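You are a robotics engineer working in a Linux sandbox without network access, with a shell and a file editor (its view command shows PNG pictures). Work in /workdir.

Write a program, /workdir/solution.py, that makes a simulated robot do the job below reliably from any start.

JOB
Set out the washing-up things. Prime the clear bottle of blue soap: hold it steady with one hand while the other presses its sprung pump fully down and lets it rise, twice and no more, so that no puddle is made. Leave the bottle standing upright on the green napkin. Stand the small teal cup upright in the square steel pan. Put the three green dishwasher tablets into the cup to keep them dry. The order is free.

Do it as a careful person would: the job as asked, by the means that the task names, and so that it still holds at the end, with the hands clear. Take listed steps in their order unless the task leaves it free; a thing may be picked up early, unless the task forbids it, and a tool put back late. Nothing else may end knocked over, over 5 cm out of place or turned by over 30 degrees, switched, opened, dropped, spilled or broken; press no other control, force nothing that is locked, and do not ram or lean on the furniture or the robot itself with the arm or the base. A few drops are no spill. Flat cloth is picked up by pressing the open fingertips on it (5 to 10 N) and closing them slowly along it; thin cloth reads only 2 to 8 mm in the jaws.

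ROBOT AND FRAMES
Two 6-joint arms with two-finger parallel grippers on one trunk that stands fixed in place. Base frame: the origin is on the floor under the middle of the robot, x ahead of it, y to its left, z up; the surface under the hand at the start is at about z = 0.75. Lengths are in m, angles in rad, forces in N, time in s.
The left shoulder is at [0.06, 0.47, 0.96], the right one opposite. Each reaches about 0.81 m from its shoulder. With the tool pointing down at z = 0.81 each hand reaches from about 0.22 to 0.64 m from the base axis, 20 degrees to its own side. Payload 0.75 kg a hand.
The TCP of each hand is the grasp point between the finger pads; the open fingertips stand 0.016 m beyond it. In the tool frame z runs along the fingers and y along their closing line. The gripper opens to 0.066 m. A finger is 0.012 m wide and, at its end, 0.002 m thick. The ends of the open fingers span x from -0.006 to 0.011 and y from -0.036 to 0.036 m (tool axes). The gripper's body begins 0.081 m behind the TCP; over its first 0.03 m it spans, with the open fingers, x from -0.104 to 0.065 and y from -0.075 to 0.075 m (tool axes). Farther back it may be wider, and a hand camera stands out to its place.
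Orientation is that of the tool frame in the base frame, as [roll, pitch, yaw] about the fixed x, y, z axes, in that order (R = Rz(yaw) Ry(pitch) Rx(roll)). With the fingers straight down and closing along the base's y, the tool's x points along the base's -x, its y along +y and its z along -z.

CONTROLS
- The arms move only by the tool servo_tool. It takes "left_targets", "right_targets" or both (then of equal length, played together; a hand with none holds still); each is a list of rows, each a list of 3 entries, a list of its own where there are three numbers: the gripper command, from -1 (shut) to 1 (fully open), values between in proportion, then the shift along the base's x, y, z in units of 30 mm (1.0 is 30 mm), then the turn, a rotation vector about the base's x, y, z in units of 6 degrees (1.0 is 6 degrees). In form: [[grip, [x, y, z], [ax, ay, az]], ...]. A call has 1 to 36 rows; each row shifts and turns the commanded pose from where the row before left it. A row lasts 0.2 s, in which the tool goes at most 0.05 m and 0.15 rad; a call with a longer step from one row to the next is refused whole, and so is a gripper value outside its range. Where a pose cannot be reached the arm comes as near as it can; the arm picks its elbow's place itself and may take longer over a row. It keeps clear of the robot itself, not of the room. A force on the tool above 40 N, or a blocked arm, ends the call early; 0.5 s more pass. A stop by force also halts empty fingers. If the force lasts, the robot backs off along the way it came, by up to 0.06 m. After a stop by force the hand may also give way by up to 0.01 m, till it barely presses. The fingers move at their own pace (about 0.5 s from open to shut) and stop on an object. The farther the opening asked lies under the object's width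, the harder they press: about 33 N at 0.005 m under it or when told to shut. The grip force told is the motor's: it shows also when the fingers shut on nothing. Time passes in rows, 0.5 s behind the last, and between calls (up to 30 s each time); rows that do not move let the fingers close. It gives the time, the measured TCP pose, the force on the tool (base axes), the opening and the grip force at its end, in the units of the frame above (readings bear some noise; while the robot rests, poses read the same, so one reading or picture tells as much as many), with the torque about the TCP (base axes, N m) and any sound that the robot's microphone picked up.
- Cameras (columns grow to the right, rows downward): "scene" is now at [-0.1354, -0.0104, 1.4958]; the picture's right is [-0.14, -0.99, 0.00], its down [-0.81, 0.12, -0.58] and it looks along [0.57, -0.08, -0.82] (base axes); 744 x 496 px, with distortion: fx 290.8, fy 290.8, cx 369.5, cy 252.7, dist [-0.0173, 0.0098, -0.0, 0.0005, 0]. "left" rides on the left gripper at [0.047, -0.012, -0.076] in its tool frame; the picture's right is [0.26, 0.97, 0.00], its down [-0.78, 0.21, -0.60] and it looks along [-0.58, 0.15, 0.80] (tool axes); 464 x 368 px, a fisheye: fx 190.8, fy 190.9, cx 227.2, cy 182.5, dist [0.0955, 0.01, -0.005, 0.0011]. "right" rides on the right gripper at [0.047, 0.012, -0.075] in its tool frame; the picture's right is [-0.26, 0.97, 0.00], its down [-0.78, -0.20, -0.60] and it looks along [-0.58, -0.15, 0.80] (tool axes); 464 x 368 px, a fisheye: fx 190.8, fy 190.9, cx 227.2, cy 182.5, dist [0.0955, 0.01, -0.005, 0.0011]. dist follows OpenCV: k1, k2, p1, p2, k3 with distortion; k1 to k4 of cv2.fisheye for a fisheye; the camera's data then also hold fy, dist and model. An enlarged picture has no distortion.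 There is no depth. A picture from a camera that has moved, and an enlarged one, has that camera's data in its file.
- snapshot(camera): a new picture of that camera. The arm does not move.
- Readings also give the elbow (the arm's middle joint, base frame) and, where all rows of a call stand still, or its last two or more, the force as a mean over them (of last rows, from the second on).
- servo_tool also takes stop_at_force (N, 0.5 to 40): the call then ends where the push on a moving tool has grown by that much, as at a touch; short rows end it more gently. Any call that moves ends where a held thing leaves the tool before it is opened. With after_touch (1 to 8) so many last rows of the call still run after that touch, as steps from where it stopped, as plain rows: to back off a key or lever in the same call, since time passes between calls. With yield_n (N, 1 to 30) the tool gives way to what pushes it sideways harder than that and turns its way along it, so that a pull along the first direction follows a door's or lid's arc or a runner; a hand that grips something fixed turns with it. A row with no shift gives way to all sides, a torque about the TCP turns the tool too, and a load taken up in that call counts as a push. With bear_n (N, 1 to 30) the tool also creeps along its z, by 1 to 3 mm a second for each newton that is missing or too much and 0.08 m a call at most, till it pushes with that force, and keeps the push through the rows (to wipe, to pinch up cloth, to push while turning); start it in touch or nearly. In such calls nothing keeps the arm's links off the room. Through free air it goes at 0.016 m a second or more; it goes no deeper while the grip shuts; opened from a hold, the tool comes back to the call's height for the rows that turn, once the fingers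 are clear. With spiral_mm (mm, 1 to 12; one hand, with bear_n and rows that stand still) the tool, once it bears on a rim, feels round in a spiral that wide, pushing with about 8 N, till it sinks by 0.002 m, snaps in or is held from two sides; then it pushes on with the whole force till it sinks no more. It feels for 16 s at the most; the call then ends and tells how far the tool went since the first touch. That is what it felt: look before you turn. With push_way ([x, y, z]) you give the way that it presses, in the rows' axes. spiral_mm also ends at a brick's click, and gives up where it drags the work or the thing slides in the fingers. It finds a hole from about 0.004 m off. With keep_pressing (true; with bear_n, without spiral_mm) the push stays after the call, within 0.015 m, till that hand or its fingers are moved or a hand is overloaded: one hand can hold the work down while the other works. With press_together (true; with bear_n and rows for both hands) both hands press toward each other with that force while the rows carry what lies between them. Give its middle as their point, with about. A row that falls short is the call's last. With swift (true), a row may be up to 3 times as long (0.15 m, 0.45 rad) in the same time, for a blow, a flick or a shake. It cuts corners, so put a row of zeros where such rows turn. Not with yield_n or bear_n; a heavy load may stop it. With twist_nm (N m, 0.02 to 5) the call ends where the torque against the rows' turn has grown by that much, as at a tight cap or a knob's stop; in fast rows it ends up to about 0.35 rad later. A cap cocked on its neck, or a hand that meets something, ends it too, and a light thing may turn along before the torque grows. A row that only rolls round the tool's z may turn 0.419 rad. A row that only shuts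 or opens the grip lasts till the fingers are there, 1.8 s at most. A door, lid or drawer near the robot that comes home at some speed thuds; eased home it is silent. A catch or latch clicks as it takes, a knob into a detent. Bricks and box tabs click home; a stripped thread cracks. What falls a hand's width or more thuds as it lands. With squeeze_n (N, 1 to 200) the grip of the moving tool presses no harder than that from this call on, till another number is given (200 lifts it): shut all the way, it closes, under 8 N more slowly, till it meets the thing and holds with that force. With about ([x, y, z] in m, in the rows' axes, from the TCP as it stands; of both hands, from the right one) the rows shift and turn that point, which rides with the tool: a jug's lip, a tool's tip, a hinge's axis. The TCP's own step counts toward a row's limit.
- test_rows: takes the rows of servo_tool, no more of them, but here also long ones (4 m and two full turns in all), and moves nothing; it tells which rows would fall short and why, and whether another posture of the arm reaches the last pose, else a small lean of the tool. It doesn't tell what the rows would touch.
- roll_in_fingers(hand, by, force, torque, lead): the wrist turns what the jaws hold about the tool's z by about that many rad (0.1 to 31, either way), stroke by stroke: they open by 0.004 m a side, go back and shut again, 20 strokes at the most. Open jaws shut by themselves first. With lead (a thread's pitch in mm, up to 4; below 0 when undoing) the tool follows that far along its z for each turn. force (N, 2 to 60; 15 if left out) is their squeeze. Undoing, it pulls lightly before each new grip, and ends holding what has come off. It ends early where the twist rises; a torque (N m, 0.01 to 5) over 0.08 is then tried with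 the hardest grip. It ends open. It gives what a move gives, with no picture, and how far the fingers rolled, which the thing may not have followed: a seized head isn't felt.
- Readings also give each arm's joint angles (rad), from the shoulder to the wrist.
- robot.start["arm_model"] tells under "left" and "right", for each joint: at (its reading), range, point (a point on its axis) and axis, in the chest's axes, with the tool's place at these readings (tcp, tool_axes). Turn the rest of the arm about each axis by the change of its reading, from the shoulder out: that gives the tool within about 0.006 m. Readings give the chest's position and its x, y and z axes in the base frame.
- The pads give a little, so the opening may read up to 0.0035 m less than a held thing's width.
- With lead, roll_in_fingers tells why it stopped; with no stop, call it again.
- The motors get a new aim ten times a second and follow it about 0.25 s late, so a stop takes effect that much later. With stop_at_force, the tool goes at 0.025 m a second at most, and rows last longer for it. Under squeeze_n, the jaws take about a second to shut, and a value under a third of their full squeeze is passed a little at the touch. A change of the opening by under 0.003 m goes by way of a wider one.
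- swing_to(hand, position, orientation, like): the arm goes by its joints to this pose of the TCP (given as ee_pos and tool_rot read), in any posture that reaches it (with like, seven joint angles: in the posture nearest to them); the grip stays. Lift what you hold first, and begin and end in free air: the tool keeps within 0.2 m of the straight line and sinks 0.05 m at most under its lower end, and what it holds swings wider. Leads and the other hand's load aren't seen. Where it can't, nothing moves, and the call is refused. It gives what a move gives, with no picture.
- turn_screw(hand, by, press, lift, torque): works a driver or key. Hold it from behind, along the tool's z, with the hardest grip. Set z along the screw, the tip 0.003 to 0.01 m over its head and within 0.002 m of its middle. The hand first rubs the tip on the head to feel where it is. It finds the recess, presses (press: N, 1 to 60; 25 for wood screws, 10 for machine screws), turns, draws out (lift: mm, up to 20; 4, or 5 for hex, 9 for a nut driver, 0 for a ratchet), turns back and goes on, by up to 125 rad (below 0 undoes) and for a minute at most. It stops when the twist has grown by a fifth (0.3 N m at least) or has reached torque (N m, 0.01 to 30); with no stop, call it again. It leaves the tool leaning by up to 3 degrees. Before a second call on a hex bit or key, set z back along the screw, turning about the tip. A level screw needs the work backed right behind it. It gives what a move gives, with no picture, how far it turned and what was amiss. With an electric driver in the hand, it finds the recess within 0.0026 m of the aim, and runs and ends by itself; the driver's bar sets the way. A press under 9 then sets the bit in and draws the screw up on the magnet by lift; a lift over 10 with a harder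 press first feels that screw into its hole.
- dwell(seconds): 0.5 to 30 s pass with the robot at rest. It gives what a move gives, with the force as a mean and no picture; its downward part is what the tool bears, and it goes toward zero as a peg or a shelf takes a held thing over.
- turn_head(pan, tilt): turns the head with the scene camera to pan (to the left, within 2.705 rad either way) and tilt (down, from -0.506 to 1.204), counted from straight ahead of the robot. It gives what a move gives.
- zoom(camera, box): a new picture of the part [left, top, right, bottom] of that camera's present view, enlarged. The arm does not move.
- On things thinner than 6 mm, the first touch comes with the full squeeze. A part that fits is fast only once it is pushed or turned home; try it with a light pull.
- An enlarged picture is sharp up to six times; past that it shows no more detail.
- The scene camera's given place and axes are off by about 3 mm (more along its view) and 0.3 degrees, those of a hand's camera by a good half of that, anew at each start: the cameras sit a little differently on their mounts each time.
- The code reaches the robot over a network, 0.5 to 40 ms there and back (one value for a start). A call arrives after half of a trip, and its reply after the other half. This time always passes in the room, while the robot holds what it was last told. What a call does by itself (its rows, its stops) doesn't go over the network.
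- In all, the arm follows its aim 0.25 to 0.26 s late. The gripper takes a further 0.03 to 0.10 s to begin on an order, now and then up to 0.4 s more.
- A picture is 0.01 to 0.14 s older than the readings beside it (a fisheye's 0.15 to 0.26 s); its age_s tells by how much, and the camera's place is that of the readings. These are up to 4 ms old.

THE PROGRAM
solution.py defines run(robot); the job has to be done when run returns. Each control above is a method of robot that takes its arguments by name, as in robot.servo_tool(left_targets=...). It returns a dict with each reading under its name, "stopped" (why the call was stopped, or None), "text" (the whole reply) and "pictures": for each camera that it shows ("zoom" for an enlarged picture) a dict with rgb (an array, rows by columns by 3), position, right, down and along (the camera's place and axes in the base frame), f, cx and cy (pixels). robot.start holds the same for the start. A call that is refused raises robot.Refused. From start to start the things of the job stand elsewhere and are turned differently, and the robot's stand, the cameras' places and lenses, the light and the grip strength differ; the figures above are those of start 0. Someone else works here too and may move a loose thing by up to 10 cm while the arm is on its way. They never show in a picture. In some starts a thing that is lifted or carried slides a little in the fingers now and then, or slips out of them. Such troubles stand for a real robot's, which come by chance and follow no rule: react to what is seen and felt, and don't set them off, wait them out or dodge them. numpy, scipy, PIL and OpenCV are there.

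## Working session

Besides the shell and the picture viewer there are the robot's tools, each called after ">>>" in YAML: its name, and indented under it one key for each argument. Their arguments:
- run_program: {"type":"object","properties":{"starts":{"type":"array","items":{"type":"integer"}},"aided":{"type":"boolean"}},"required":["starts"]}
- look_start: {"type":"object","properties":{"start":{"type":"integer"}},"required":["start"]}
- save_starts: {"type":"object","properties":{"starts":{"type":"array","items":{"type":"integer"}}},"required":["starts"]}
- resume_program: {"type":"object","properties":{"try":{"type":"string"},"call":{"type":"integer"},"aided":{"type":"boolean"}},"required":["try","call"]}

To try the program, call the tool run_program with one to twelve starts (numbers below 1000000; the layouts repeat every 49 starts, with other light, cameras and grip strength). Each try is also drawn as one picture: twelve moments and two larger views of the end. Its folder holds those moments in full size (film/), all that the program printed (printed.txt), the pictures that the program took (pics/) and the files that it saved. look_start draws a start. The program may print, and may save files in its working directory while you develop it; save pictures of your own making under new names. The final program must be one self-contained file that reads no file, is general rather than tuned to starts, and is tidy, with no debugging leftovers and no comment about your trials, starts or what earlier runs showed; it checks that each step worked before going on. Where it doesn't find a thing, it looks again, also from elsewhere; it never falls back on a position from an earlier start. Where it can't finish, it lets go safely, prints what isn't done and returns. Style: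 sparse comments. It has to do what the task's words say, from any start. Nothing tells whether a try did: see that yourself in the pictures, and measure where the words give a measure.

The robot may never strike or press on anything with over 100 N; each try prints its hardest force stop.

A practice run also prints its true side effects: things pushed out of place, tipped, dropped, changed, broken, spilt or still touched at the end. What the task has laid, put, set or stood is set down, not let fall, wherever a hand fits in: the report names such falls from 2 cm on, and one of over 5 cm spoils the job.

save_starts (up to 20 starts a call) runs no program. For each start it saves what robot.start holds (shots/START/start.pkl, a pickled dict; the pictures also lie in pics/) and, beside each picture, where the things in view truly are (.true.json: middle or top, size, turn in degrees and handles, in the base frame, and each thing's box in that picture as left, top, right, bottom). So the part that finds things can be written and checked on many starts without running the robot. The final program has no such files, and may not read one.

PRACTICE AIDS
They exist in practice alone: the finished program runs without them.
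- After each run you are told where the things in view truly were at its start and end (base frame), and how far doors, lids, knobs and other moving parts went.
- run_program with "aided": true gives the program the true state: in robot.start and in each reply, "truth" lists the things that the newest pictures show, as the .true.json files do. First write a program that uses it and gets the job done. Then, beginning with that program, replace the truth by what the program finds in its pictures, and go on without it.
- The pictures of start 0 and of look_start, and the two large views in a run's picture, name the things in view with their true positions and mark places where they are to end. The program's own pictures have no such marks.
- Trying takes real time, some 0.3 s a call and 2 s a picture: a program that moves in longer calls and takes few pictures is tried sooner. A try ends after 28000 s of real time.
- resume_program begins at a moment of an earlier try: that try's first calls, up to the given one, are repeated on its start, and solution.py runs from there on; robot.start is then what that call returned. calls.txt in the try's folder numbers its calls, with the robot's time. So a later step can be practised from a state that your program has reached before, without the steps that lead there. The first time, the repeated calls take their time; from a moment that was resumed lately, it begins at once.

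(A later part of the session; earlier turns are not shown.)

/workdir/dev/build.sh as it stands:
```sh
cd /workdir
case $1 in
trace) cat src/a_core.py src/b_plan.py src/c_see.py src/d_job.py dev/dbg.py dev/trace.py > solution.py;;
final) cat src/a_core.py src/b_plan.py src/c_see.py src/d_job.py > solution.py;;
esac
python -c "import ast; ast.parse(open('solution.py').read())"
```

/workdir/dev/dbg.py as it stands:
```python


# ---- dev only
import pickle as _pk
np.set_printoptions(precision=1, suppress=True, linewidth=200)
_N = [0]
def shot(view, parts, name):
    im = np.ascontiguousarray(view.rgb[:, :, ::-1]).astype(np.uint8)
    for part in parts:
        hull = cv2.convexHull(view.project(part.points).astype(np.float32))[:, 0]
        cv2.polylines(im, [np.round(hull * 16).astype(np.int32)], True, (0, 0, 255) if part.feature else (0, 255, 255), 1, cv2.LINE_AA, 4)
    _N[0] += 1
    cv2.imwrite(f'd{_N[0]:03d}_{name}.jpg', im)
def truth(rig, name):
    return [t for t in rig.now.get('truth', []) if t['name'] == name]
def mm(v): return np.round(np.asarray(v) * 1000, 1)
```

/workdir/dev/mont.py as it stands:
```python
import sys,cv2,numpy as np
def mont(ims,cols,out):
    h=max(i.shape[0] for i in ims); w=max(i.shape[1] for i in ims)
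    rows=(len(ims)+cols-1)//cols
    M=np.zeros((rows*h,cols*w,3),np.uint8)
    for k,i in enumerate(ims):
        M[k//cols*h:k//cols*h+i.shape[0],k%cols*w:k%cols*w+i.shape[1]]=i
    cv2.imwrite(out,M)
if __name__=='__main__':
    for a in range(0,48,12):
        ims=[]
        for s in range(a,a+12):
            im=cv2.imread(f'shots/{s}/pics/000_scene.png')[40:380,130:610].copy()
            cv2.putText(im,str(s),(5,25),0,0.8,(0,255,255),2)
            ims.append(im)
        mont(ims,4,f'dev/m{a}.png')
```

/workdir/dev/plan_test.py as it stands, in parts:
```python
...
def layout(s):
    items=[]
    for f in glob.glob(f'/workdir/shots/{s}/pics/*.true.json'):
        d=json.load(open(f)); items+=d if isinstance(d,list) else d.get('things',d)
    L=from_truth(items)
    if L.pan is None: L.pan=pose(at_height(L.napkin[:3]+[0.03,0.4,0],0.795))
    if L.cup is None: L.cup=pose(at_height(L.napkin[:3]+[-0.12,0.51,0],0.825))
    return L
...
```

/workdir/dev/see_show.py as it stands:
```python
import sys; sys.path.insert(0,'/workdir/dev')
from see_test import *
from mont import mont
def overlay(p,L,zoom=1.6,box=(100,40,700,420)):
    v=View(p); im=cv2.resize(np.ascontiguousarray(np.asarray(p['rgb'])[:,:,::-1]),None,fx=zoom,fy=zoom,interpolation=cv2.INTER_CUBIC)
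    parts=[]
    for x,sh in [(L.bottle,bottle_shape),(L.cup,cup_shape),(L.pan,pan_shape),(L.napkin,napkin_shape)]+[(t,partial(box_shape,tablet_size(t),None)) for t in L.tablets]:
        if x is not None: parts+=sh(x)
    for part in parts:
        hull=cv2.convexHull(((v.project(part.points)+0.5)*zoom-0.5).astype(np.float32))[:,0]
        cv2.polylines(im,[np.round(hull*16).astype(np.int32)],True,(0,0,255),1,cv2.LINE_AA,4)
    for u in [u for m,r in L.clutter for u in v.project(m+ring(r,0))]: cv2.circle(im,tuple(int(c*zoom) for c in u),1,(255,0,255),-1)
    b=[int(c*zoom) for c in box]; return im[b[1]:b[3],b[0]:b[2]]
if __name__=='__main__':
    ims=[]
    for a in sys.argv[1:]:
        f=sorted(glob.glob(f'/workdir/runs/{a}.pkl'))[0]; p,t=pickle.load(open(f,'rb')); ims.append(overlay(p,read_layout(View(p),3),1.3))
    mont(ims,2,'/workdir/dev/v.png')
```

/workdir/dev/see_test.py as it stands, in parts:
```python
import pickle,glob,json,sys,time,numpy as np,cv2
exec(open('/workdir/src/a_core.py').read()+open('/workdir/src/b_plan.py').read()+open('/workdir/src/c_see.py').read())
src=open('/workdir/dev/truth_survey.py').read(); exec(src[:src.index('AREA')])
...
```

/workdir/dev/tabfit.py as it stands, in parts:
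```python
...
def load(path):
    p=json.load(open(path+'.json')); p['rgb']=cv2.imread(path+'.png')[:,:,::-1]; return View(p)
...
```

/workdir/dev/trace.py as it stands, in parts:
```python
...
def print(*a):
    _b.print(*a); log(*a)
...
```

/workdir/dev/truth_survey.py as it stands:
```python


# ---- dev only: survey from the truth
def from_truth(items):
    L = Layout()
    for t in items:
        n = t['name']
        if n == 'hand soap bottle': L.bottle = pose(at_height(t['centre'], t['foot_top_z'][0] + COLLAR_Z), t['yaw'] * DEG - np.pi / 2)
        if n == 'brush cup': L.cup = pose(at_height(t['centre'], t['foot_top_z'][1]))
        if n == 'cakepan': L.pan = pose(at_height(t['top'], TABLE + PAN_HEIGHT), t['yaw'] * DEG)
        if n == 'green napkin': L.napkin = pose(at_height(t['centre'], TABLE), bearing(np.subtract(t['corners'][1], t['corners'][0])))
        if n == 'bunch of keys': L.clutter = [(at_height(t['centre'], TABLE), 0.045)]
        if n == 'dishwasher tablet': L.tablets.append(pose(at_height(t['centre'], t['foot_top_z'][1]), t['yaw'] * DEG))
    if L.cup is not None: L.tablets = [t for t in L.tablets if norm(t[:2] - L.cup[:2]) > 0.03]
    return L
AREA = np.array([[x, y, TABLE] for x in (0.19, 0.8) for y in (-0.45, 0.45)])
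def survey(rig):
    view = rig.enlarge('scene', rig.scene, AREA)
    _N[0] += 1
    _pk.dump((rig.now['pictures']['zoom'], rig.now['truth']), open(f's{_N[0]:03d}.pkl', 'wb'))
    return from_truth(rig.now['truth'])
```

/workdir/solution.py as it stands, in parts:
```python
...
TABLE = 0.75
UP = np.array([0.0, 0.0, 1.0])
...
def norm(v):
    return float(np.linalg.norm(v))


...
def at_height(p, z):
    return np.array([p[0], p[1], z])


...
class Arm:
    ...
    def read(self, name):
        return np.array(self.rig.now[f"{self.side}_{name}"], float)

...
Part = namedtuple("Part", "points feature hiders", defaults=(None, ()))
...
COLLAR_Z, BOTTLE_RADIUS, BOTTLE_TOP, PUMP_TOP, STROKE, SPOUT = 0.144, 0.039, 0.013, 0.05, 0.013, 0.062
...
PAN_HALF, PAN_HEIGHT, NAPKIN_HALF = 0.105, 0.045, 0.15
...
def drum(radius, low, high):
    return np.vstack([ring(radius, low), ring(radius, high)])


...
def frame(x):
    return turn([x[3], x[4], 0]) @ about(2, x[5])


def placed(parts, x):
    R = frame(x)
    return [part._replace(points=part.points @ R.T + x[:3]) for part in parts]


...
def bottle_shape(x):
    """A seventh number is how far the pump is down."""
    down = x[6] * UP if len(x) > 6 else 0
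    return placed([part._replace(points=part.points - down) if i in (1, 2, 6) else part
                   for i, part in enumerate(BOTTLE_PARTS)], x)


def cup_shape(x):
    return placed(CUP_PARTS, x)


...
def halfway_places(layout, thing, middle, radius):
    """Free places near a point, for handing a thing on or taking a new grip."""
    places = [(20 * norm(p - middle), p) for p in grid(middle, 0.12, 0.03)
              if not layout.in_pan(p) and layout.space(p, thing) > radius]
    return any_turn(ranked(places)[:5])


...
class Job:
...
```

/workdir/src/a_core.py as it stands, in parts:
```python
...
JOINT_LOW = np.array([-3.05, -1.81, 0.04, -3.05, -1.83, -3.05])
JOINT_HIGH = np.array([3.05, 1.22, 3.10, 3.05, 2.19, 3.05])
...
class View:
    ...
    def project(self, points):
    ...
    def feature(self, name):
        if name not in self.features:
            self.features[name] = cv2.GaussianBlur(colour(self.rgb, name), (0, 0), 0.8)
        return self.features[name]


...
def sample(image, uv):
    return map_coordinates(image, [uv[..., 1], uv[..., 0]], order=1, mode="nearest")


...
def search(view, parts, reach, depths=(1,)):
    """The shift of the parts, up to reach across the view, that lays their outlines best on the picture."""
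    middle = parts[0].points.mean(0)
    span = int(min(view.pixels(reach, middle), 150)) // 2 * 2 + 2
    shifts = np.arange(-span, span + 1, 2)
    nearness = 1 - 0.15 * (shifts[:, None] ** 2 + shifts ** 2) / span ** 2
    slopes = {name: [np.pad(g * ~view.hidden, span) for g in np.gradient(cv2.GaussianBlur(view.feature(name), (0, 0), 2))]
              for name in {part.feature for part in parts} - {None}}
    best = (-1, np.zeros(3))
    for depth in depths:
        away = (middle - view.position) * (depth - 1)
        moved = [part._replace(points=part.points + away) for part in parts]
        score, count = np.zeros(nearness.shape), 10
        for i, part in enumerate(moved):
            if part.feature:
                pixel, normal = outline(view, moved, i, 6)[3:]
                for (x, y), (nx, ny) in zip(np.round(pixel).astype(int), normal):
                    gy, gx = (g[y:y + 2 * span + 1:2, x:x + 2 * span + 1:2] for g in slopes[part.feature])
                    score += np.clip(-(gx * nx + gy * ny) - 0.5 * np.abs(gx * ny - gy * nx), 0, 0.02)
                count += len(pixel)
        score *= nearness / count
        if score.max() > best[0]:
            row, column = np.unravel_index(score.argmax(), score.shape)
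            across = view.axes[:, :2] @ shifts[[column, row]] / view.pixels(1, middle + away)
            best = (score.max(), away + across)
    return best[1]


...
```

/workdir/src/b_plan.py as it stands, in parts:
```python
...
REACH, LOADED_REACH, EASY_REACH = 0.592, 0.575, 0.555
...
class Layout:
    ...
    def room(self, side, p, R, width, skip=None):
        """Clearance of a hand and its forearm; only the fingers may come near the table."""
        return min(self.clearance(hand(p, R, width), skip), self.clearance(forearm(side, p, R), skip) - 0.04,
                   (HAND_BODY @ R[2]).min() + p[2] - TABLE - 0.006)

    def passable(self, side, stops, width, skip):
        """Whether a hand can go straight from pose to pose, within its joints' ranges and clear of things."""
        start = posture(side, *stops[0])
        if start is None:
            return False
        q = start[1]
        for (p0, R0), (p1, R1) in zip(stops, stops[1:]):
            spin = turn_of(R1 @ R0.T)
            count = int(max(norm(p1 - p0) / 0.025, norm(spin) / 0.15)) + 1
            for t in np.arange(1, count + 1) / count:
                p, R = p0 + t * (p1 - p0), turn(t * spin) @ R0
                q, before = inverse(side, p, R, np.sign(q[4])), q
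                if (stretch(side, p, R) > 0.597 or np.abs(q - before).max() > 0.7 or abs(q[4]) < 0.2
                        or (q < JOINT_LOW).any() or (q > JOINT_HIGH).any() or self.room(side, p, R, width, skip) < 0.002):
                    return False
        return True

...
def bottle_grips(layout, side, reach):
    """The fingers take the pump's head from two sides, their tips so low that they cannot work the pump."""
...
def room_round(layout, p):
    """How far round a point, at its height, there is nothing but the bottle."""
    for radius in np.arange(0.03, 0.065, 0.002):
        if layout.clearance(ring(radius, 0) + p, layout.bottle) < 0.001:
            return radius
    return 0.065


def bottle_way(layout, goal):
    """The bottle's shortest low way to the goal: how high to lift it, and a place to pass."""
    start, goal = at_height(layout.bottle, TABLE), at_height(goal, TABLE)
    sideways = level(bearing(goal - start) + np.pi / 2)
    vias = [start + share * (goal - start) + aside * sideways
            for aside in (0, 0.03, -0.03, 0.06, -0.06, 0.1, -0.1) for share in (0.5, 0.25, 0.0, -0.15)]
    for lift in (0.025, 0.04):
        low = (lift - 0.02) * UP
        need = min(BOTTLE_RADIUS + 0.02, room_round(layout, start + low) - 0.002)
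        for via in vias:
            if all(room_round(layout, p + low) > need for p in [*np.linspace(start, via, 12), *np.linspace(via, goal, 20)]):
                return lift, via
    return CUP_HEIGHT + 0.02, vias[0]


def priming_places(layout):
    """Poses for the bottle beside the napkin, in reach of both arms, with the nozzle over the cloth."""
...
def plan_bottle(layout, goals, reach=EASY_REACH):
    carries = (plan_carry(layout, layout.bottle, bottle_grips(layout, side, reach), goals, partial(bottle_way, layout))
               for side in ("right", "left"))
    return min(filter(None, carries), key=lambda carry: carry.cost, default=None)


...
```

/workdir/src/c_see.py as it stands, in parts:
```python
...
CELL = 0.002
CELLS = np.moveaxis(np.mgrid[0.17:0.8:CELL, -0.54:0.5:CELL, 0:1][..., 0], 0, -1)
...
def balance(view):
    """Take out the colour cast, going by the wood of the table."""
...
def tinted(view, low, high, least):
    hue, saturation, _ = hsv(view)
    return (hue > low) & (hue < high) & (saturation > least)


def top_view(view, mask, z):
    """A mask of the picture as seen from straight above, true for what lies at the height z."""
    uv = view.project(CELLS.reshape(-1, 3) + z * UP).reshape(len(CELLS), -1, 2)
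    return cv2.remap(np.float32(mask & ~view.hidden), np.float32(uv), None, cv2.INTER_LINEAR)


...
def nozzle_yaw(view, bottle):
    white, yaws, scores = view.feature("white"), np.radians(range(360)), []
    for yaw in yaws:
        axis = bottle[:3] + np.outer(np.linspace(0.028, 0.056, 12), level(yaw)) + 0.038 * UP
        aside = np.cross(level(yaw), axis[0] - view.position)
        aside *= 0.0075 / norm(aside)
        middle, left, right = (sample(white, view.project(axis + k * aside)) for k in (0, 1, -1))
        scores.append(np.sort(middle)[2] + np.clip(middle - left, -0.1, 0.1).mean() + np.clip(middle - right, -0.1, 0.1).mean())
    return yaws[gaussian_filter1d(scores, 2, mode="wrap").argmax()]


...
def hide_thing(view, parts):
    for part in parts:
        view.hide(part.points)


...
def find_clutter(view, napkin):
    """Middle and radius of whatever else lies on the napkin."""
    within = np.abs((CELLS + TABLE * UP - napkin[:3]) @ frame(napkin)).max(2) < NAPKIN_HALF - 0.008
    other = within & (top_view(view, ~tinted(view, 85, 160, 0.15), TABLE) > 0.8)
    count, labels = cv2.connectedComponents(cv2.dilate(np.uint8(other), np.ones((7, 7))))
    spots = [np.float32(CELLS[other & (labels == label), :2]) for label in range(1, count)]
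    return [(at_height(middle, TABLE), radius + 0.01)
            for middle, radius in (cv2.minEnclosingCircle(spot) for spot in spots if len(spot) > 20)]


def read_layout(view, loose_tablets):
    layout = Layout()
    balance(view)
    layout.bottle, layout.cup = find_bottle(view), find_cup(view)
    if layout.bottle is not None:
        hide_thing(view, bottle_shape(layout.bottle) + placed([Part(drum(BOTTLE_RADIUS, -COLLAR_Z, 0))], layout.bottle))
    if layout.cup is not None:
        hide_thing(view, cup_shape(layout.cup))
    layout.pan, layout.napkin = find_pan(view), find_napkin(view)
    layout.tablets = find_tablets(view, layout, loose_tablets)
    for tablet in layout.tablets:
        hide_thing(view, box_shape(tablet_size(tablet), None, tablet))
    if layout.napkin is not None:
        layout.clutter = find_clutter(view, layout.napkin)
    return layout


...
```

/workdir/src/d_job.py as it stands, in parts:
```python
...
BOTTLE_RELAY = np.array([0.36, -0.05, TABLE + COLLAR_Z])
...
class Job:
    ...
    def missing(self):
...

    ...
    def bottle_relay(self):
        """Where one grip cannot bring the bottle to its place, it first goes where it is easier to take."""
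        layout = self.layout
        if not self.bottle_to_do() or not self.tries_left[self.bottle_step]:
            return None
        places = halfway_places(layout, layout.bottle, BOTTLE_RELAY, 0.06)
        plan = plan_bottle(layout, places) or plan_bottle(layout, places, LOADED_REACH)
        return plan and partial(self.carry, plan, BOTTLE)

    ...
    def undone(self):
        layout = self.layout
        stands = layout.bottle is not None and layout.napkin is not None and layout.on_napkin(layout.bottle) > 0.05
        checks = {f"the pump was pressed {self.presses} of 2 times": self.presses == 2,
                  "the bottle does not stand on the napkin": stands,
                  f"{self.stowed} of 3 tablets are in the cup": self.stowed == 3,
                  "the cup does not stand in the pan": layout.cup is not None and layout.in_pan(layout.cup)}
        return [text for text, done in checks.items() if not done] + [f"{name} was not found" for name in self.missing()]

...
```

```bash
cd /workdir; export OMP_NUM_THREADS=1 OPENBLAS_NUM_THREADS=1; (python dev/plan5.py 0 > dev/p0.txt 2>&1 & python dev/plan5.py 1 > dev/p1.txt 2>&1; wait); sort -n dev/p0.txt dev/p1.txt | sed -E 's/PRIME [^|]*/P/; s/ t-?[0-9]+ l[0-9]+//g' | cut -c1-190
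```

```text
0|bot(-19,10) rd-53p70 s524/369|P|bot(0,0) rd-38p80 s392/504|T|T|T|cup ld-67p90 s385/525||9s
1|bot(-19,10) rd-74p50 s547/379|P|bot(0,0) rd-38p80 s392/504|T|T|T|cup ld-67p90 s385/525||9s
2|bot(-19,10) rd-44p70 s521/363|P|bot(0,0) rd-38p80 s392/504|T|T|tab ld136p80 s487/462|T|cup ld-67p90 s385/525||10s
3|bot(-19,10) rd-45p70 s524/363|P|bot(0,0) rd-38p80 s392/504|T|T|tab rd135p60 s521/515|T|cup ld-67p90 s385/525||8s
4|bot(-10,19) rd123p60 s528/462|P|bot(0,0) rd121p80 s514/521|T|T|tab ld134p80 s470/462|T|cup ld-67p90 s385/525||9s
5|bot(-10,19) rd135p50 s536/504|P|bot(0,0) rd118p70 s522/524|T|T|T|cup ld87p90 s357/524||9s
6|bot(-19,10) rd-66p50 s546/402|P|bot(0,0) rd-37p70 s427/531|T|T|tab rd154p45 s579/491|T|cup ld-96p90 s401/538||7s
7|bot(-8,19) rd127p60 s518/452|P|bot(0,0) rd127p80 s499/505|T|T|tab ld-39p70 s532/456|T|cup ld-42p80 s389/529||8s
8|bot(-7,19) ld60p50 s547/552|P|bot(0,0) rd123p80 s533/521|T|T|T|cup ld-67p90 s385/525||6s
9|bot(-10,19) rd143p60 s528/527|P|bot(0,0) rd125p70 s523/519|T|T|T|cup ld-71p70 s402/524||5s
10|bot(-10,19) rd128p50 s521/451|P|bot(0,0) rd129p70 s494/522|T|T|T|cup ld-65p70 s422/536||5s
11|bot(-7,19) ld20p40 s554/537|P|bot(0,0) rd119p60 s514/509|T|T|T|cup ld87p90 s357/524||7s
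12|bot(-19,12) rd-54p50 s527/380|P|bot(0,0) rd-35p70 s407/513|T|T|T|cup ld-71p70 s402/524||6s
13|bot(-19,10) rd-67p50 s545/421|P|bot(0,0) rd-37p70 s427/531|T|T|T|cup ld-96p90 s401/538||8s
14|bot(-10,19) rd124p50 s523/477|P|bot(0,0) rd125p70 s523/519|T|T|T|cup ld-71p70 s402/524||6s
15|T|T|T|bot(-13,23) rd-71p30 s533/399|bot(-19,10) rd-64p80 s526/398|P|bot(0,0) rd-38p80 s392/504|cup ld-67p90 s385/525||25s
16|T|T|T|bot(-14,13) ld-132p30 s558/512|bot(-19,10) rd-44p80 s514/467|P|bot(0,0) rd-46p70 s440/520|cup ld-61p90 s344/524||28s
17|bot(-10,19) rd144p50 s526/515|P|bot(0,0) rd125p70 s523/519|T|T|T|cup ld-71p70 s402/524||6s
18|bot(-10,19) ld39p30 s527/521|P|bot(0,0) rd121p80 s514/521|T|T|T|cup ld-67p90 s385/525||8s
19|bot(-10,19) ld42p40 s527/538|P|bot(0,0) rd121p80 s514/521|T|T|T|cup ld-67p90 s385/525||8s
20|bot(-5,19) ld37p40 s493/531|P|bot(0,0) rd121p60 s533/509|T|T|T|cup ld87p90 s357/524||7s
21|bot(-10,19) rd144p50 s523/474|P|bot(0,0) rd121p80 s514/521|T|T|T|cup ld-67p90 s385/525||8s
22|bot(-8,19) rd125p30 s544/448|P|bot(0,0) rd119p60 s514/509|T|T|T|cup ld87p90 s357/524||8s
23|bot(-19,10) rd-43p70 s524/363|P|bot(0,0) rd-38p80 s392/504|T|T|T|cup ld-67p90 s385/525||9s
24|bot(-10,19) ld46p40 s517/519|P|bot(0,0) rd121p60 s530/526|T|T|T|cup ld-96p90 s401/538||7s
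25|bot(-10,19) rd146p50 s542/524|P|bot(0,0) rd118p70 s522/524|T|T|T|cup ld87p90 s357/524||9s
26|bot(-13,19) ld66p40 s471/530|P|bot(0,0) rd123p70 s503/519|T|T|tab rd125p45 s572/489|T|cup ld-71p70 s402/524||6s
27|T|T|T|bot(-14,13) ld-129p50 s553/511|bot(-19,10) rd-44p80 s518/467|P|bot(0,0) rd-46p70 s440/520|cup ld-61p90 s344/524||27s
28|bot(-19,10) rd-59p50 s542/402|P|bot(0,0) rd-37p70 s427/531|T|T|T|cup ld-96p90 s401/538||7s
29|bot(-10,19) rd130p70 s529/495|P|bot(0,0) rd121p80 s514/521|T|T|T|cup ld-67p90 s385/525||8s
30|T|T|T|bot(-19,19) ld-138p40 s545/501|bot(-10,19) rd116p60 s535/530|P|bot(0,0) rd121p60 s530/526|cup ld-96p90 s401/538||20s
31|bot(-10,19) rd144p50 s522/515|P|bot(0,0) rd125p70 s523/519|T|T|T|cup ld-71p70 s402/524||6s
32|T|T|T|bot(-14,18) rd135p30 s543/393|bot(-10,19) rd126p70 s490/530|P|bot(0,0) rd118p70 s522/524|cup ld87p90 s357/524||27s
33|bot(-10,19) rd118p40 s551/479|P|bot(0,0) rd128p50 s517/508|T|T|T|cup ld-53p70 s427/552||4s
34|bot(-19,12) rd-49p40 s518/341|P|bot(0,0) rd-35p70 s407/513|T|T|T|cup ld-71p70 s402/524||7s
35|bot(-19,12) rd-46p70 s519/407|P|bot(0,0) rd-35p70 s407/513|T|T|T|cup ld-71p70 s402/524||7s
36|bot(-19,10) rd-68p50 s516/382|P|bot(0,0) rd-42p80 s428/526|T|T|tab ld129p80 s427/450|T|cup ld87p90 s357/524||10s
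37|T|T|T|bot(-23,24) rd151p30 s573/473|bot(-13,19) rd126p60 s519/530|P|bot(0,0) rd127p60 s516/523|cup ld-53p70 s427/552||12s
38|bot(-10,19) ld32p30 s519/521|P|bot(0,0) rd121p60 s529/526|T|T|T|cup ld-96p90 s401/538||6s
39|bot(-10,19) rd133p50 s518/455|P|bot(0,0) rd121p80 s514/521|T|T|T|cup ld-67p90 s385/525||8s
40|bot(-19,12) rd-48p60 s518/387|P|bot(0,0) rd-35p70 s407/513|T|T|T|cup ld-71p70 s402/524||6s
41|bot(-0,19) rd114p40 s546/485|P|bot(0,0) rd127p50 s523/484|T|T|T|cup ld-67p90 s385/525||5s
42|bot(-10,19) rd138p50 s551/515|P|bot(0,0) rd125p70 s523/519|T|T|T|cup ld-71p70 s402/524||5s
43|bot(-19,12) rd-61p50 s553/423|P|bot(0,0) rd-41p60 s416/528|T|T|T|cup ld-53p70 s427/552||5s
44|bot(-19,12) rd-62p40 s550/385|P|bot(0,0) rd-35p70 s407/513|T|T|T|cup ld-71p70 s402/524||5s
45|bot(-19,10) rd-57p60 s515/357|P|bot(0,0) rd-38p80 s392/504|T|T|T|cup ld-67p90 s385/525||8s
46|bot(-19,12) rd114p80 s520/483|P|bot(0,0) rd-35p70 s407/513|T|T|T|cup ld-71p70 s402/524||5s
47|bot(-13,19) rd149p40 s550/533|P|bot(0,0) rd120p60 s509/526|T|T|T|cup ld-96p90 s401/538||6s
48|bot(-5,19) ld64p40 s535/526|P|bot(0,0) rd124p50 s548/503|T|T|T|cup ld-96p90 s401/538||5s
```

```bash
cd /workdir; grep -l -i "resume\|snapshot" dev/*.py; cat dev/e18.py | head -50
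```

```text
dev/e11.py
dev/e5.py
dev/e9.py
dev/lib0.py

np.set_printoptions(precision=1,suppress=True)
class R2(Rig):
    def __init__(s, robot):
        s.robot=robot; s.start=robot.start; s.now=dict(robot.start); s.left,s.right=Arm(s,'left'),Arm(s,'right')
def tr(rig):
    return ['bot %s z%.0f t%s'%(np.round(np.array(t['centre'][:2])*1e3),t['foot_top_z'][0]*1e3,t.get('tilt')) for t in rig.now.get('truth',[]) if t['name']=='hand soap bottle']
def run(robot):
    rig=R2(robot); rig.call('dwell',seconds=0.5); a=rig.right; a.opening=0
    def st(tag,s=None): print(tag,(s or '')[:40],a.p*1e3,'str %.3f'%stretch('right',a.p,a.R),a.read('force'),tr(rig))
    st('start'); p0,R0=a.p,a.R
    d=-level(outward('right',p0))
    st('slow',a.move(p0+0.012*d+0.008*UP,step=0.002))
    st('slow',a.move(p0+0.024*d+0.008*UP,step=0.003))
    st('back',a.move(p0+0.008*UP,step=0.004))
    try:
        a.swing(inverse('right',p0+0.03*d+0.012*UP,R0,a.bend)); st('swing')
    except Trouble as t: st('swing',str(t))
    st('back',a.move(p0+0.008*UP,step=0.004))
    st('mid',a.move(p0+0.03*d+0.008*UP,step=0.007))
```

```bash
cd /workdir; cat > dev/resume.py <<'E'


def run(robot):
    start = dict(robot.dwell(seconds=0.5)); start['pictures'] = {}
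    for cam in ('scene', 'left', 'right'):
        start['pictures'][cam] = robot.snapshot(camera=cam)['pictures'][cam]
    class Proxy:
        def __getattr__(s, n): return start if n == 'start' else getattr(robot, n)
    job = Job(Proxy())
    job.presses, job.stowed = PRESSES, STOWED
    SETUP(job)
    job.run()
E
sh dev/build.sh trace; cat dev/resume.py >> solution.py; cat >> solution.py <<'E'
PRESSES, STOWED = 0, 2
def SETUP(job): pass
E
```

```text
(no output)
```

>>> resume_program:
  try: "035_start272"
  call: 141
  aided: true

```text
start 272: the program ran to its end; ended at 392 s after 271 calls; force stops 0; side effects: none; picture: runs/036_start272/film.png
truly, at the start (base frame, m): hand soap bottle middle [0.527, 0.064, 0.828], turned 173.0 degrees; hand soap pump middle [0.528, 0.068, 0.928], slid to -0.0 (shut 0.0, open 0.013); green napkin middle [0.52, -0.16, 0.75], its own corners [[0.647, 0.009, 0.75], [0.35, -0.033, 0.75], [0.392, -0.329, 0.75], [0.689, -0.288, 0.75]], 100% lying open; brush cup middle [0.4, 0.35, 0.788], turned 180.0 degrees; cakepan top [0.55, 0.24, 0.754], turned -180.0 degrees; dishwasher tablet middle [0.415, 0.232, 0.758], turned -28.0 degrees; dishwasher tablet middle [0.267, 0.114, 0.758], turned 49.0 degrees; dishwasher tablet middle [0.346, 0.109, 0.758], turned -130.0 degrees
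truly, at the end (base frame, m): hand soap bottle middle [0.525, -0.161, 0.829], turned 89.0 degrees; hand soap pump middle [0.529, -0.161, 0.929], slid to -0.0 (shut 0.0, open 0.013); green napkin middle [0.52, -0.163, 0.75], its own corners [[0.649, 0.006, 0.75], [0.353, -0.041, 0.75], [0.39, -0.33, 0.75], [0.687, -0.292, 0.75]], 100% lying open; brush cup middle [0.547, 0.246, 0.792], turned -178.0 degrees; cakepan top [0.55, 0.24, 0.754], turned 180.0 degrees; dishwasher tablet middle [0.548, 0.244, 0.803], turned -22.0 degrees; dishwasher tablet middle [0.545, 0.243, 0.782], turned -2.0 degrees; bunch of keys middle [0.4, -0.18, 0.754], turned -150.0 degrees
truly, parts that move: hand soap pump slides from 0 (shut) to 13 (open) mm: -0 at the start, -0 to 13 on the way, -0 at the end
Done.
```

```bash
cd /workdir; grep -E "^(SURVEY|CARRY|PRIME|FETCH|DELIVER|LAY|Looking|STOP)|FINAL|see (box|tab)|jaws|HIGHF" runs/036_start272/trace.txt | cut -c1-150 | head -70
```

```text
SURVEY s001 {'bot': '377 -111 0', 'cup': '393 349 -0', 'pan': '544 236 -0', 'nap': '514 -162 8'} ['335 268 120 h26'] [([419.0, -45.0], 75), ([391.5, -
FETCH t=131 call 3 
 l jaws[0.034] c4 p [ 282.7  399.1 1094.5] w 33.9 g 0.1 F [ 6.1 -1.1  1.6] | 
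  d002 see boxg jump [ 14.9   5.5 -10.2] lean/yaw [ 0.  -0.   1.3] q 0.74
  d003 see boxg jump [ 0.1  2.7 10.1] lean/yaw [-0.  -0.   0.1] q 0.89
  d004 see boxg jump [-7.3 -1.7 -0.6] lean/yaw [-0.   0.  -0.2] q 0.79
  d005 see boxg jump [-0.5 -3.9 -5.5] lean/yaw [-0.  -0.  -0.8] q 0.78
  d006 see boxg jump [ 0.1 -1.4  0.9] lean/yaw [-0.  -0.   0.1] q 0.78
  FINAL tab err [-2.7 -0.5  0.9] q 0.66 pitch 80 stretch 0.383
 l jaws[0.0] c18 p [343.3 265.3 772.5] w 15.0 g 27.7 F [ 5.5 -3.2  8.8] | tab 339 272 750 t86
DELIVER t=146 call 20 
  FINAL cup err [-1.   0.3  1.3] q 1.00 pitch 87 stretch 0.362
 l jaws[0.02] c33 p [398.6 348.4 831. ] w 20.8 g 0.1 F [ 3.2 -0.9  4.5] | tab 399 351 786 t90; tab 394 349 770 t0
 l jaws[0.006] c34 p [398.7 348.3 830.8] w 5.8 g 0.1 F [2.4 0.  5.6] | 
SURVEY s012 {'bot': '377 -111 0', 'cup': '391 347 -0', 'pan': '544 236 -0', 'nap': '514 -162 8'} [] [([424.0, -39.0], 80), ([391.5, -190.3], 40)] gap 
CARRY t=159 call 38 the bottle right lift 0.025 to [ 300. -110.] turn 0
 r jaws[0.06] c39 p [ 280.1 -400.1 1096.7] w 60.5 g 0.0 F [ 0.7 -0.2  0.3] | 
  FINAL bot err [ 0.3 -1.5 -0.3] q 0.79 pitch 77 stretch 0.490
 r jaws[0.0] c51 p [ 388.8 -109.3  926.9] w 37.8 g 27.8 F [-10.5 -13.5  -0.1] | bot 382 -111 750 t0; pump 0.4
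 r jaws[0.06] c61 p [ 311.1 -106.7  928.7] w 59.8 g 0.1 F [3.4 5.7 4.5] | bot 302 -108 750 t0
SURVEY s020 {'bot': '298 -110 359', 'cup': '391 347 -0', 'pan': '544 236 -0', 'nap': '514 -163 8'} [] [([398.7, -197.6], 33)] gap 18.4
CARRY t=188 call 67 the bottle right lift 0.025 to [ 300. -110.] turn -359
 r jaws[0.06] c68 p [ 283.  -399.3 1094.8] w 59.8 g 0.1 F [9.5 4.9 3.7] | 
  FINAL bot err [ 0.   0.  -0.1] q 0.77 pitch 77 stretch 0.450
 r jaws[0.0] c80 p [ 308.7 -105.8  927.2] w 38.1 g 28.5 F [1.4 2.4 7.5] | pump 0.4
 r jaws[0.06] c89 p [ 313.9 -106.2  927.8] w 60.2 g 0.0 F [1.4 1.9 5.4] | bot 309 -109 750 t0
SURVEY s028 {'bot': '304 -111 1', 'cup': '391 347 -0', 'pan': '544 236 -0', 'nap': '514 -163 8'} [] [([398.0, -198.0], 33)] gap 12.3
CARRY t=215 call 95 the bottle right lift 0.025 to [ 300. -110.] turn -1
 r jaws[0.06] c96 p [ 283.1 -398.7 1094.9] w 60.2 g 0.0 F [7.4 3.4 2.4] | 
  FINAL bot err [ 0.1  0.1 -0.7] q 0.75 pitch 77 stretch 0.452
 r jaws[0.0] c108 p [ 313.3 -105.8  927. ] w 38.1 g 28.2 F [2.7 3.8 7.3] | bot 308 -108 750 t0; pump 0.3
 r jaws[0.06] c117 p [ 311.8 -108.6  928.5] w 60.2 g 0.1 F [-1.3 -3.   2.5] | bot 307 -112 750 t0
SURVEY s036 {'bot': '303 -114 0', 'cup': '391 347 -0', 'pan': '544 236 -0', 'nap': '514 -162 8'} [] [([396.7, -198.7], 32)] gap 14.0
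CARRY t=243 call 123 the bottle right lift 0.025 to [311.5 -88.7] turn 8
 r jaws[0.06] c124 p [ 282.  -399.4 1095. ] w 60.2 g 0.1 F [6.  2.8 1.2] | 
  FINAL bot err [ 0.7 -1.3 -0.9] q 0.77 pitch 76 stretch 0.447
 r jaws[0.0] c136 p [ 314.3 -110.1  926.7] w 38.1 g 28.0 F [4.4 5.7 7.3] | pump 0.9
 r jaws[0.06] c146 p [323.9 -86.  928.6] w 60.2 g 0.0 F [-0.5 -1.4  3.3] | bot 317 -89 750 t0
SURVEY s044 {'bot': '313 -91 8', 'cup': '390 347 -0', 'pan': '544 236 -0', 'nap': '514 -163 8'} [] [([392.8, -189.8], 40)] gap 0.7
PRIME t=276 call 152 
 l jaws[0.0] c153 p [ 280.4  400.6 1096.7] w 0.0 g 22.3 F [5.5 0.  4.6] | 
 r jaws[0.06] c154 p [ 283.7 -399.3 1094.6] w 60.2 g 0.0 F [9.6 4.5 4.2] | 
  FINAL bot err [-2.   0.7  0.9] q 0.82 pitch 26 stretch 0.310
  FINAL bot err [ 0.   1.  -2.1] q 0.76 pitch 47 stretch 0.509
SURVEY s053 {'bot': '313 -90 8', 'cup': '390 347 -0', 'pan': '544 236 -0', 'nap': '514 -162 8'} [] [([392.8, -189.8], 40)] gap 0.6
CARRY t=331 call 208 the bottle right lift 0.025 to [ 513.9 -162.4] turn -8
 r jaws[0.06] c209 p [ 281.1 -399.2 1091.5] w 60.2 g 0.1 F [ 2.2  2.4 -6.1] | 
  FINAL bot err [ 0.2 -1.6 -0.6] q 0.63 pitch 68 stretch 0.444
 r jaws[0.0] c221 p [323.8 -85.  927.9] w 37.8 g 27.9 F [-1.6 -2.8  4. ] | bot 318 -89 750 t0; pump 0.1
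 r jaws[0.06] c231 p [ 526.1 -159.7  928.9] w 59.8 g 0.1 F [3.9 2.8 4.8] | bot 525 -161 750 t0
SURVEY s061 {'bot': '518 -162 359', 'cup': '391 347 -0', 'pan': '544 236 -0', 'nap': '516 -163 7'} [] [([395.8, -189.6], 41)] gap -187.0
CARRY t=361 call 237 the cup left lift 0.063 to [544.4 235.8] turn 0
 l jaws[0.02] c238 p [ 280.6  400.1 1095.7] w 19.8 g 0.0 F [0.9 1.4 0.4] | 
  FINAL cup err [ 1.8  3.5 -0.8] q 0.95 pitch 87 stretch 0.338
 l jaws[0.0] c250 p [387.7 381.9 824. ] w 4.5 g 27.7 F [ 6.  -2.2  7.7] | cup 396 356 750 t0; tab 398 355 786 t90; tab 395 358 754 t0; tab 394 353 770
 l jaws[0.02] c261 p [540.4 271.3 826.9] w 20.5 g 0.2 F [ 6.2 -1.5  4.7] | cup 547 246 754 t0; tab 548 244 790 t90; tab 545 243 774 t0
SURVEY s069 {'bot': '518 -162 359', 'cup': '541 242 -0', 'pan': '544 236 -0', 'nap': '516 -162 7'} [] [([396.3, -189.4], 41)] gap -186.9
```

```bash
cd /workdir; cat > dev/t9.py <<'E'
import sys; sys.path.insert(0,'/workdir/dev')
from see_test import *
np.set_printoptions(precision=3,suppress=True,linewidth=220)
for n in ('020','028','036'):
    p,t=pickle.load(open(f'/workdir/runs/036_start272/s{n}.pkl','rb')); L=read_layout(View(p),0)
    pl=priming_places(L); print(n,L.bottle,L.napkin,[(round(c,2),x[[0,1,5]]) for c,x in pl])
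    for side in ('right','left'):
        g=list(islice(bottle_grips(L,side,EASY_REACH),120)); print(side,len(g))
    print(plan_bottle(L,pl))
E
python dev/t9.py | cut -c1-400
```

```text
020 [ 0.298 -0.11   0.894  0.     0.     6.266] [ 0.514 -0.163  0.75   0.     0.     0.133] [(np.float64(0.56), array([0.39 , 0.013, 4.845])), (np.float64(0.59), array([0.414, 0.017, 4.845])), (np.float64(0.62), array([0.439, 0.02 , 4.845])), (np.float64(0.66), array([0.464, 0.023, 4.845])), (np.float64(0.7), array([0.489, 0.027, 4.845])), (np.float64(0.86), array([0.514, 0.03 , 4.845])), (np.floa
right 120
left 14
Carry(cost=np.float64(1.271538604763544), grip=Grip(side='right', R=array([[-0.97 , -0.174,  0.171],
       [-0.171,  0.985,  0.03 ],
       [-0.174,  0.   , -0.985]]), offset=array([0.002, 0.   , 0.019]), width=0.06, way=(array([0.   , 0.   , 0.085]), array([0.  , 0.  , 0.05]), array([0.   , 0.   , 0.025]), array([0.  , 0.  , 0.01])), reach=0.555), lift=0.025, places=[array([ 0.298, -0.11 ,  0.894,  0.   ,  0.   ,  6.266]), array([ 0.305, -0.099,  0.894,  0.   ,  0.   ,  6.341]), array([ 0.312, -0.089,  0.894,  0.   ,  0.   ,  
028 [ 0.304 -0.111  0.894  0.     0.     0.017] [ 0.514 -0.163  0.75   0.     0.     0.133] [(np.float64(0.56), array([0.39 , 0.013, 4.845])), (np.float64(0.59), array([0.414, 0.017, 4.845])), (np.float64(0.62), array([0.439, 0.02 , 4.845])), (np.float64(0.66), array([0.464, 0.023, 4.845])), (np.float64(0.7), array([0.489, 0.027, 4.845])), (np.float64(0.86), array([0.513, 0.03 , 4.845])), (np.floa
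right 120
left 13
Carry(cost=np.float64(1.2520755868260995), grip=Grip(side='right', R=array([[-0.97 , -0.174,  0.171],
       [-0.171,  0.985,  0.03 ],
       [-0.174,  0.   , -0.985]]), offset=array([0.002, 0.   , 0.019]), width=0.06, way=(array([0.   , 0.   , 0.085]), array([0.  , 0.  , 0.05]), array([0.   , 0.   , 0.025]), array([0.  , 0.  , 0.01])), reach=0.555), lift=0.025, places=[array([ 0.304, -0.111,  0.894,  0.   ,  0.   ,  0.017]), array([ 0.308, -0.1  ,  0.894,  0.   ,  0.   ,  0.075]), array([ 0.311, -0.089,  0.894,  0.   ,  0.   ,  
036 [ 0.303 -0.114  0.894  0.     0.     0.   ] [ 0.514 -0.162  0.75   0.     0.     0.134] [(np.float64(0.56), array([0.39 , 0.014, 4.846])), (np.float64(0.59), array([0.414, 0.017, 4.846])), (np.float64(0.62), array([0.439, 0.02 , 4.846])), (np.float64(0.66), array([0.464, 0.024, 4.846])), (np.float64(0.7), array([0.489, 0.027, 4.846])), (np.float64(0.86), array([0.513, 0.03 , 4.846])), (np.floa
right 120
left 13
Carry(cost=np.float64(1.2618427854886627), grip=Grip(side='right', R=array([[-0.97 , -0.174,  0.171],
       [-0.171,  0.985,  0.03 ],
       [-0.174,  0.   , -0.985]]), offset=array([0.002, 0.   , 0.019]), width=0.06, way=(array([0.   , 0.   , 0.085]), array([0.  , 0.  , 0.05]), array([0.   , 0.   , 0.025]), array([0.  , 0.  , 0.01])), reach=0.555), lift=0.025, places=[array([ 0.303, -0.114,  0.894,  0.   ,  0.   ,  0.   ]), array([ 0.307, -0.101,  0.894,  0.   ,  0.   ,  0.067]), array([ 0.312, -0.089,  0.894,  0.   ,  0.   ,  
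```

```bash
cd /workdir; python - <<'E'
s=open('src/c_see.py').read()
old=s[s.index("    spots = [np.float32(CELLS[other"):s.index("def read_layout")]
new='''    spots = [np.float32(CELLS[other & (labels == label), :2]) for label in range(1, count)]
    circles = [(*cv2.minEnclosingCircle(spot), len(spot)) for spot in spots if len(spot) > 20]
    return [(at_height(middle, TABLE), radius + 0.01) for middle, radius, cells in circles
            if cells > 0.4 * (radius / CELL) ** 2]


'''
s=s.replace(old,new).replace('"""Middle and radius of whatever else lies on the napkin."""','"""Middle and radius of whatever else lies on the napkin; a thin streak is only a fold."""')
open('src/c_see.py','w').write(s)
s=open('src/d_job.py').read()
s=s.replace('''        places = halfway_places(layout, layout.bottle, BOTTLE_RELAY, 0.06)
''','''        places = [(cost, place) for cost, place in halfway_places(layout, layout.bottle, BOTTLE_RELAY, 0.06)
                  if norm(place[:2] - layout.bottle[:2]) > 0.025]
''')
open('src/d_job.py','w').write(s)
E
cat > dev/t10.py <<'E'
import sys; sys.path.insert(0,'/workdir/dev')
import see_test
from see_test import *
R=[]
for k in (0,1):
  C=pickle.load(open(f'/workdir/dev/cache{k}.pkl','rb'))
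  for f,(b,c,pa,na) in C.items():
    if na is None: continue
    p,t=pickle.load(open(f,'rb')); v=View(p); balance(v)
    if b is not None: hide_thing(v, bottle_shape(b) + placed([Part(drum(BOTTLE_RADIUS, -COLLAR_Z, 0))], b))
    if c is not None: hide_thing(v, cup_shape(c))
    within = np.abs((CELLS + TABLE * UP - na[:3]) @ frame(na)).max(2) < NAPKIN_HALF - 0.008
    other = within & (top_view(v, ~tinted(v, 85, 160, 0.15), TABLE) > 0.8)
    count, labels = cv2.connectedComponents(cv2.dilate(np.uint8(other), np.ones((7, 7))))
    spots = [np.float32(CELLS[other & (labels == label), :2]) for label in range(1, count)]
    for s in spots:
        if len(s)>20:
            m,r=cv2.minEnclosingCircle(s); R.append((round(len(s)/(r/CELL)**2,2),round(r*1e3),f[14:-4]))
R.sort(); print(len(R),R[:25]); print(np.percentile([r[0] for r in R],[10,50,90]))
E
python dev/t10.py; sh dev/build.sh final; awk 'length>120{print FILENAME": "FNR": "length}' solution.py; python -m pyflakes solution.py 2>&1 | head; wc solution.py
```

```text
339 [(0.04, 69, '035_start272/s034'), (0.04, 70, '035_start272/s019'), (0.04, 71, '035_start272/s030'), (0.05, 63, '035_start272/s009'), (0.05, 63, '035_start272/s040'), (0.05, 63, '035_start272/s045'), (0.08, 71, '035_start349/s034'), (0.08, 71, '035_start349/s044'), (0.08, 71, '035_start349/s054'), (0.08, 71, '035_start349/s062'), (0.08, 71, '035_start349/s072'), (0.08, 71, '035_start349/s079'), (0.08, 142, '033_start331/s034'), (0.08, 142, '033_start331/s044'), (0.08, 142, '033_start331/s054'), (0.08, 142, '033_start331/s064'), (0.08, 142, '033_start331/s072'), (0.08, 142, '033_start331/s080'), (0.08, 142, '035_start349/s034'), (0.08, 142, '035_start349/s044'), (0.08, 142, '035_start349/s054'), (0.08, 142, '035_start349/s062'), (0.08, 142, '035_start349/s072'),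 (0.08, 142, '035_start349/s079'), (0.14, 35, '025_start251/s050')]
[0.3 1.5 1.6]
solution.py: 436: 122
solution.py: 655: 122
solution.py: 834: 124
solution.py: 971: 128
solution.py: 1447: 121
python3.13: No module named pyflakes
 1468  8193 66609 solution.py
```

```bash
cd /workdir; sed -i 's/print(len(R),R\[:25\])/print([r for r in R if 0.1<r[0]<1.2])/' dev/t10.py; python dev/t10.py | tr -d "'" | cut -c1-2500; python dev/see_show.py '033*331/s034' '035*349/s034'
```

```text
[(0.14, 35, 025_start251/s050), (0.15, 35, 025_start251/s040), (0.15, 35, 025_start251/s058), (0.15, 35, 025_start251/s068), (0.16, 35, 025_start251/s030), (0.21, 28, 025_start251/s076), (0.24, 28, 025_start251/s026), (0.28, 54, 024_start202/s036), (0.28, 54, 024_start202/s040), (0.28, 54, 024_start202/s050), (0.28, 54, 024_start202/s058), (0.29, 54, 024_start202/s026), (0.29, 66, 025_start256/s027), (0.3, 64, 025_start256/s058), (0.3, 66, 025_start256/s048), (0.3, 66, 025_start256/s067), (0.31, 52, 025_start256/s048), (0.31, 64, 025_start256/s037), (0.32, 51, 025_start256/s067), (0.33, 51, 025_start256/s037), (0.36, 48, 025_start256/s027), (0.36, 48, 025_start256/s058), (0.63, 18, 022_start0/s014), (0.65, 18, 022_start0/s006), (0.86, 22, 035_start272/s054), (0.89, 29, 022_start101/s015), (0.92, 28, 025_start271/s019), (0.92, 30, 022_start101/s006), (0.93, 29, 033_start295/s009), (0.95, 29, 033_start295/s017), (1.0, 28, 025_start271/s011), (1.12, 29, 029_start265/s010), (1.12, 29, 029_start265/s020), (1.13, 21, 029_start248/s019), (1.14, 29, 034_start321/s009), (1.14, 29, 034_start321/s018), (1.16, 21, 029_start248/s010), (1.19, 28, 034_start272/s038)]
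[0.3 1.5 1.6]
```

View /workdir/dev/v.png

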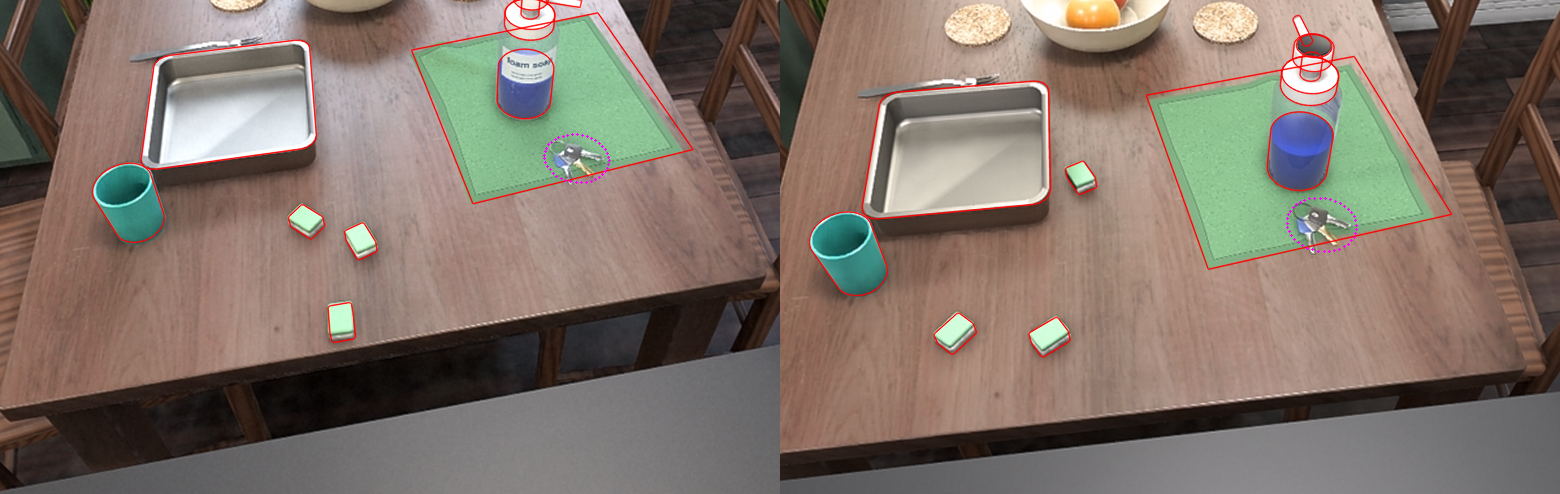

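```bash
cd /workdir; python - <<'E'
def sub(f,a,b):
    s=open(f).read(); assert a in s,(f,a); open(f,'w').write(s.replace(a,b))
sub('src/c_see.py','cells > 0.4 *','cells > 0.5 *')
sub('src/a_core.py','''    slopes = {name: [np.pad(g * ~view.hidden, span) for g in np.gradient(cv2.GaussianBlur(view.feature(name), (0, 0), 2))]
              for name in {part.feature for part in parts} - {None}}''','''    slopes = {name: [np.pad(g * ~view.hidden, span)
                     for g in np.gradient(cv2.GaussianBlur(view.feature(name), (0, 0), 2))]
              for name in {part.feature for part in parts} - {None}}''')
sub('src/b_plan.py','''                        or (q < JOINT_LOW).any() or (q > JOINT_HIGH).any() or self.room(side, p, R, width, skip) < 0.002):''','''                        or (q < JOINT_LOW).any() or (q > JOINT_HIGH).any()
                        or self.room(side, p, R, width, skip) < 0.002):''')
sub('src/b_plan.py','''            if all(room_round(layout, p + low) > need for p in [*np.linspace(start, via, 12), *np.linspace(via, goal, 20)]):
''','''            way = np.vstack([np.linspace(start, via, 12), np.linspace(via, goal, 20)])
            if all(room_round(layout, p + low) > need for p in way):
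''')
sub('src/c_see.py','''        middle, left, right = (sample(white, view.project(axis + k * aside)) for k in (0, 1, -1))
        scores.append(np.sort(middle)[2] + np.clip(middle - left, -0.1, 0.1).mean() + np.clip(middle - right, -0.1, 0.1).mean())
''','''        middle, *sides = (sample(white, view.project(axis + k * aside)) for k in (0, 1, -1))
        scores.append(np.sort(middle)[2] + sum(np.clip(middle - side, -0.1, 0.1).mean() for side in sides))
''')
sub('src/d_job.py','''        return [text for text, done in checks.items() if not done] + [f"{name} was not found" for name in self.missing()]''','''        lost = [f"{name} was not found" for name in self.missing()]
        return [text for text, done in checks.items() if not done] + lost''')
E
sh dev/build.sh final; awk 'length>120{print FILENAME": "FNR": "length}' solution.py; python - <<'E'
import ast,re,collections
src=open('/workdir/solution.py').read(); t=ast.parse(src)
defs=set()
for n in ast.walk(t):
    if isinstance(n,(ast.FunctionDef,ast.ClassDef)): defs.add(n.name)
for n in t.body:
    if isinstance(n,ast.Assign):
        for x in ast.walk(n.targets[0]):
            if isinstance(x,ast.Name): defs.add(x.id)
    if isinstance(n,(ast.Import,ast.ImportFrom)):
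        for a in n.names: defs.add(a.asname or a.name)
c=collections.Counter(re.findall(r'\w+',src)); print([d for d in defs if c[d]<2])
E
sh dev/build.sh trace
```

```text
[]
```

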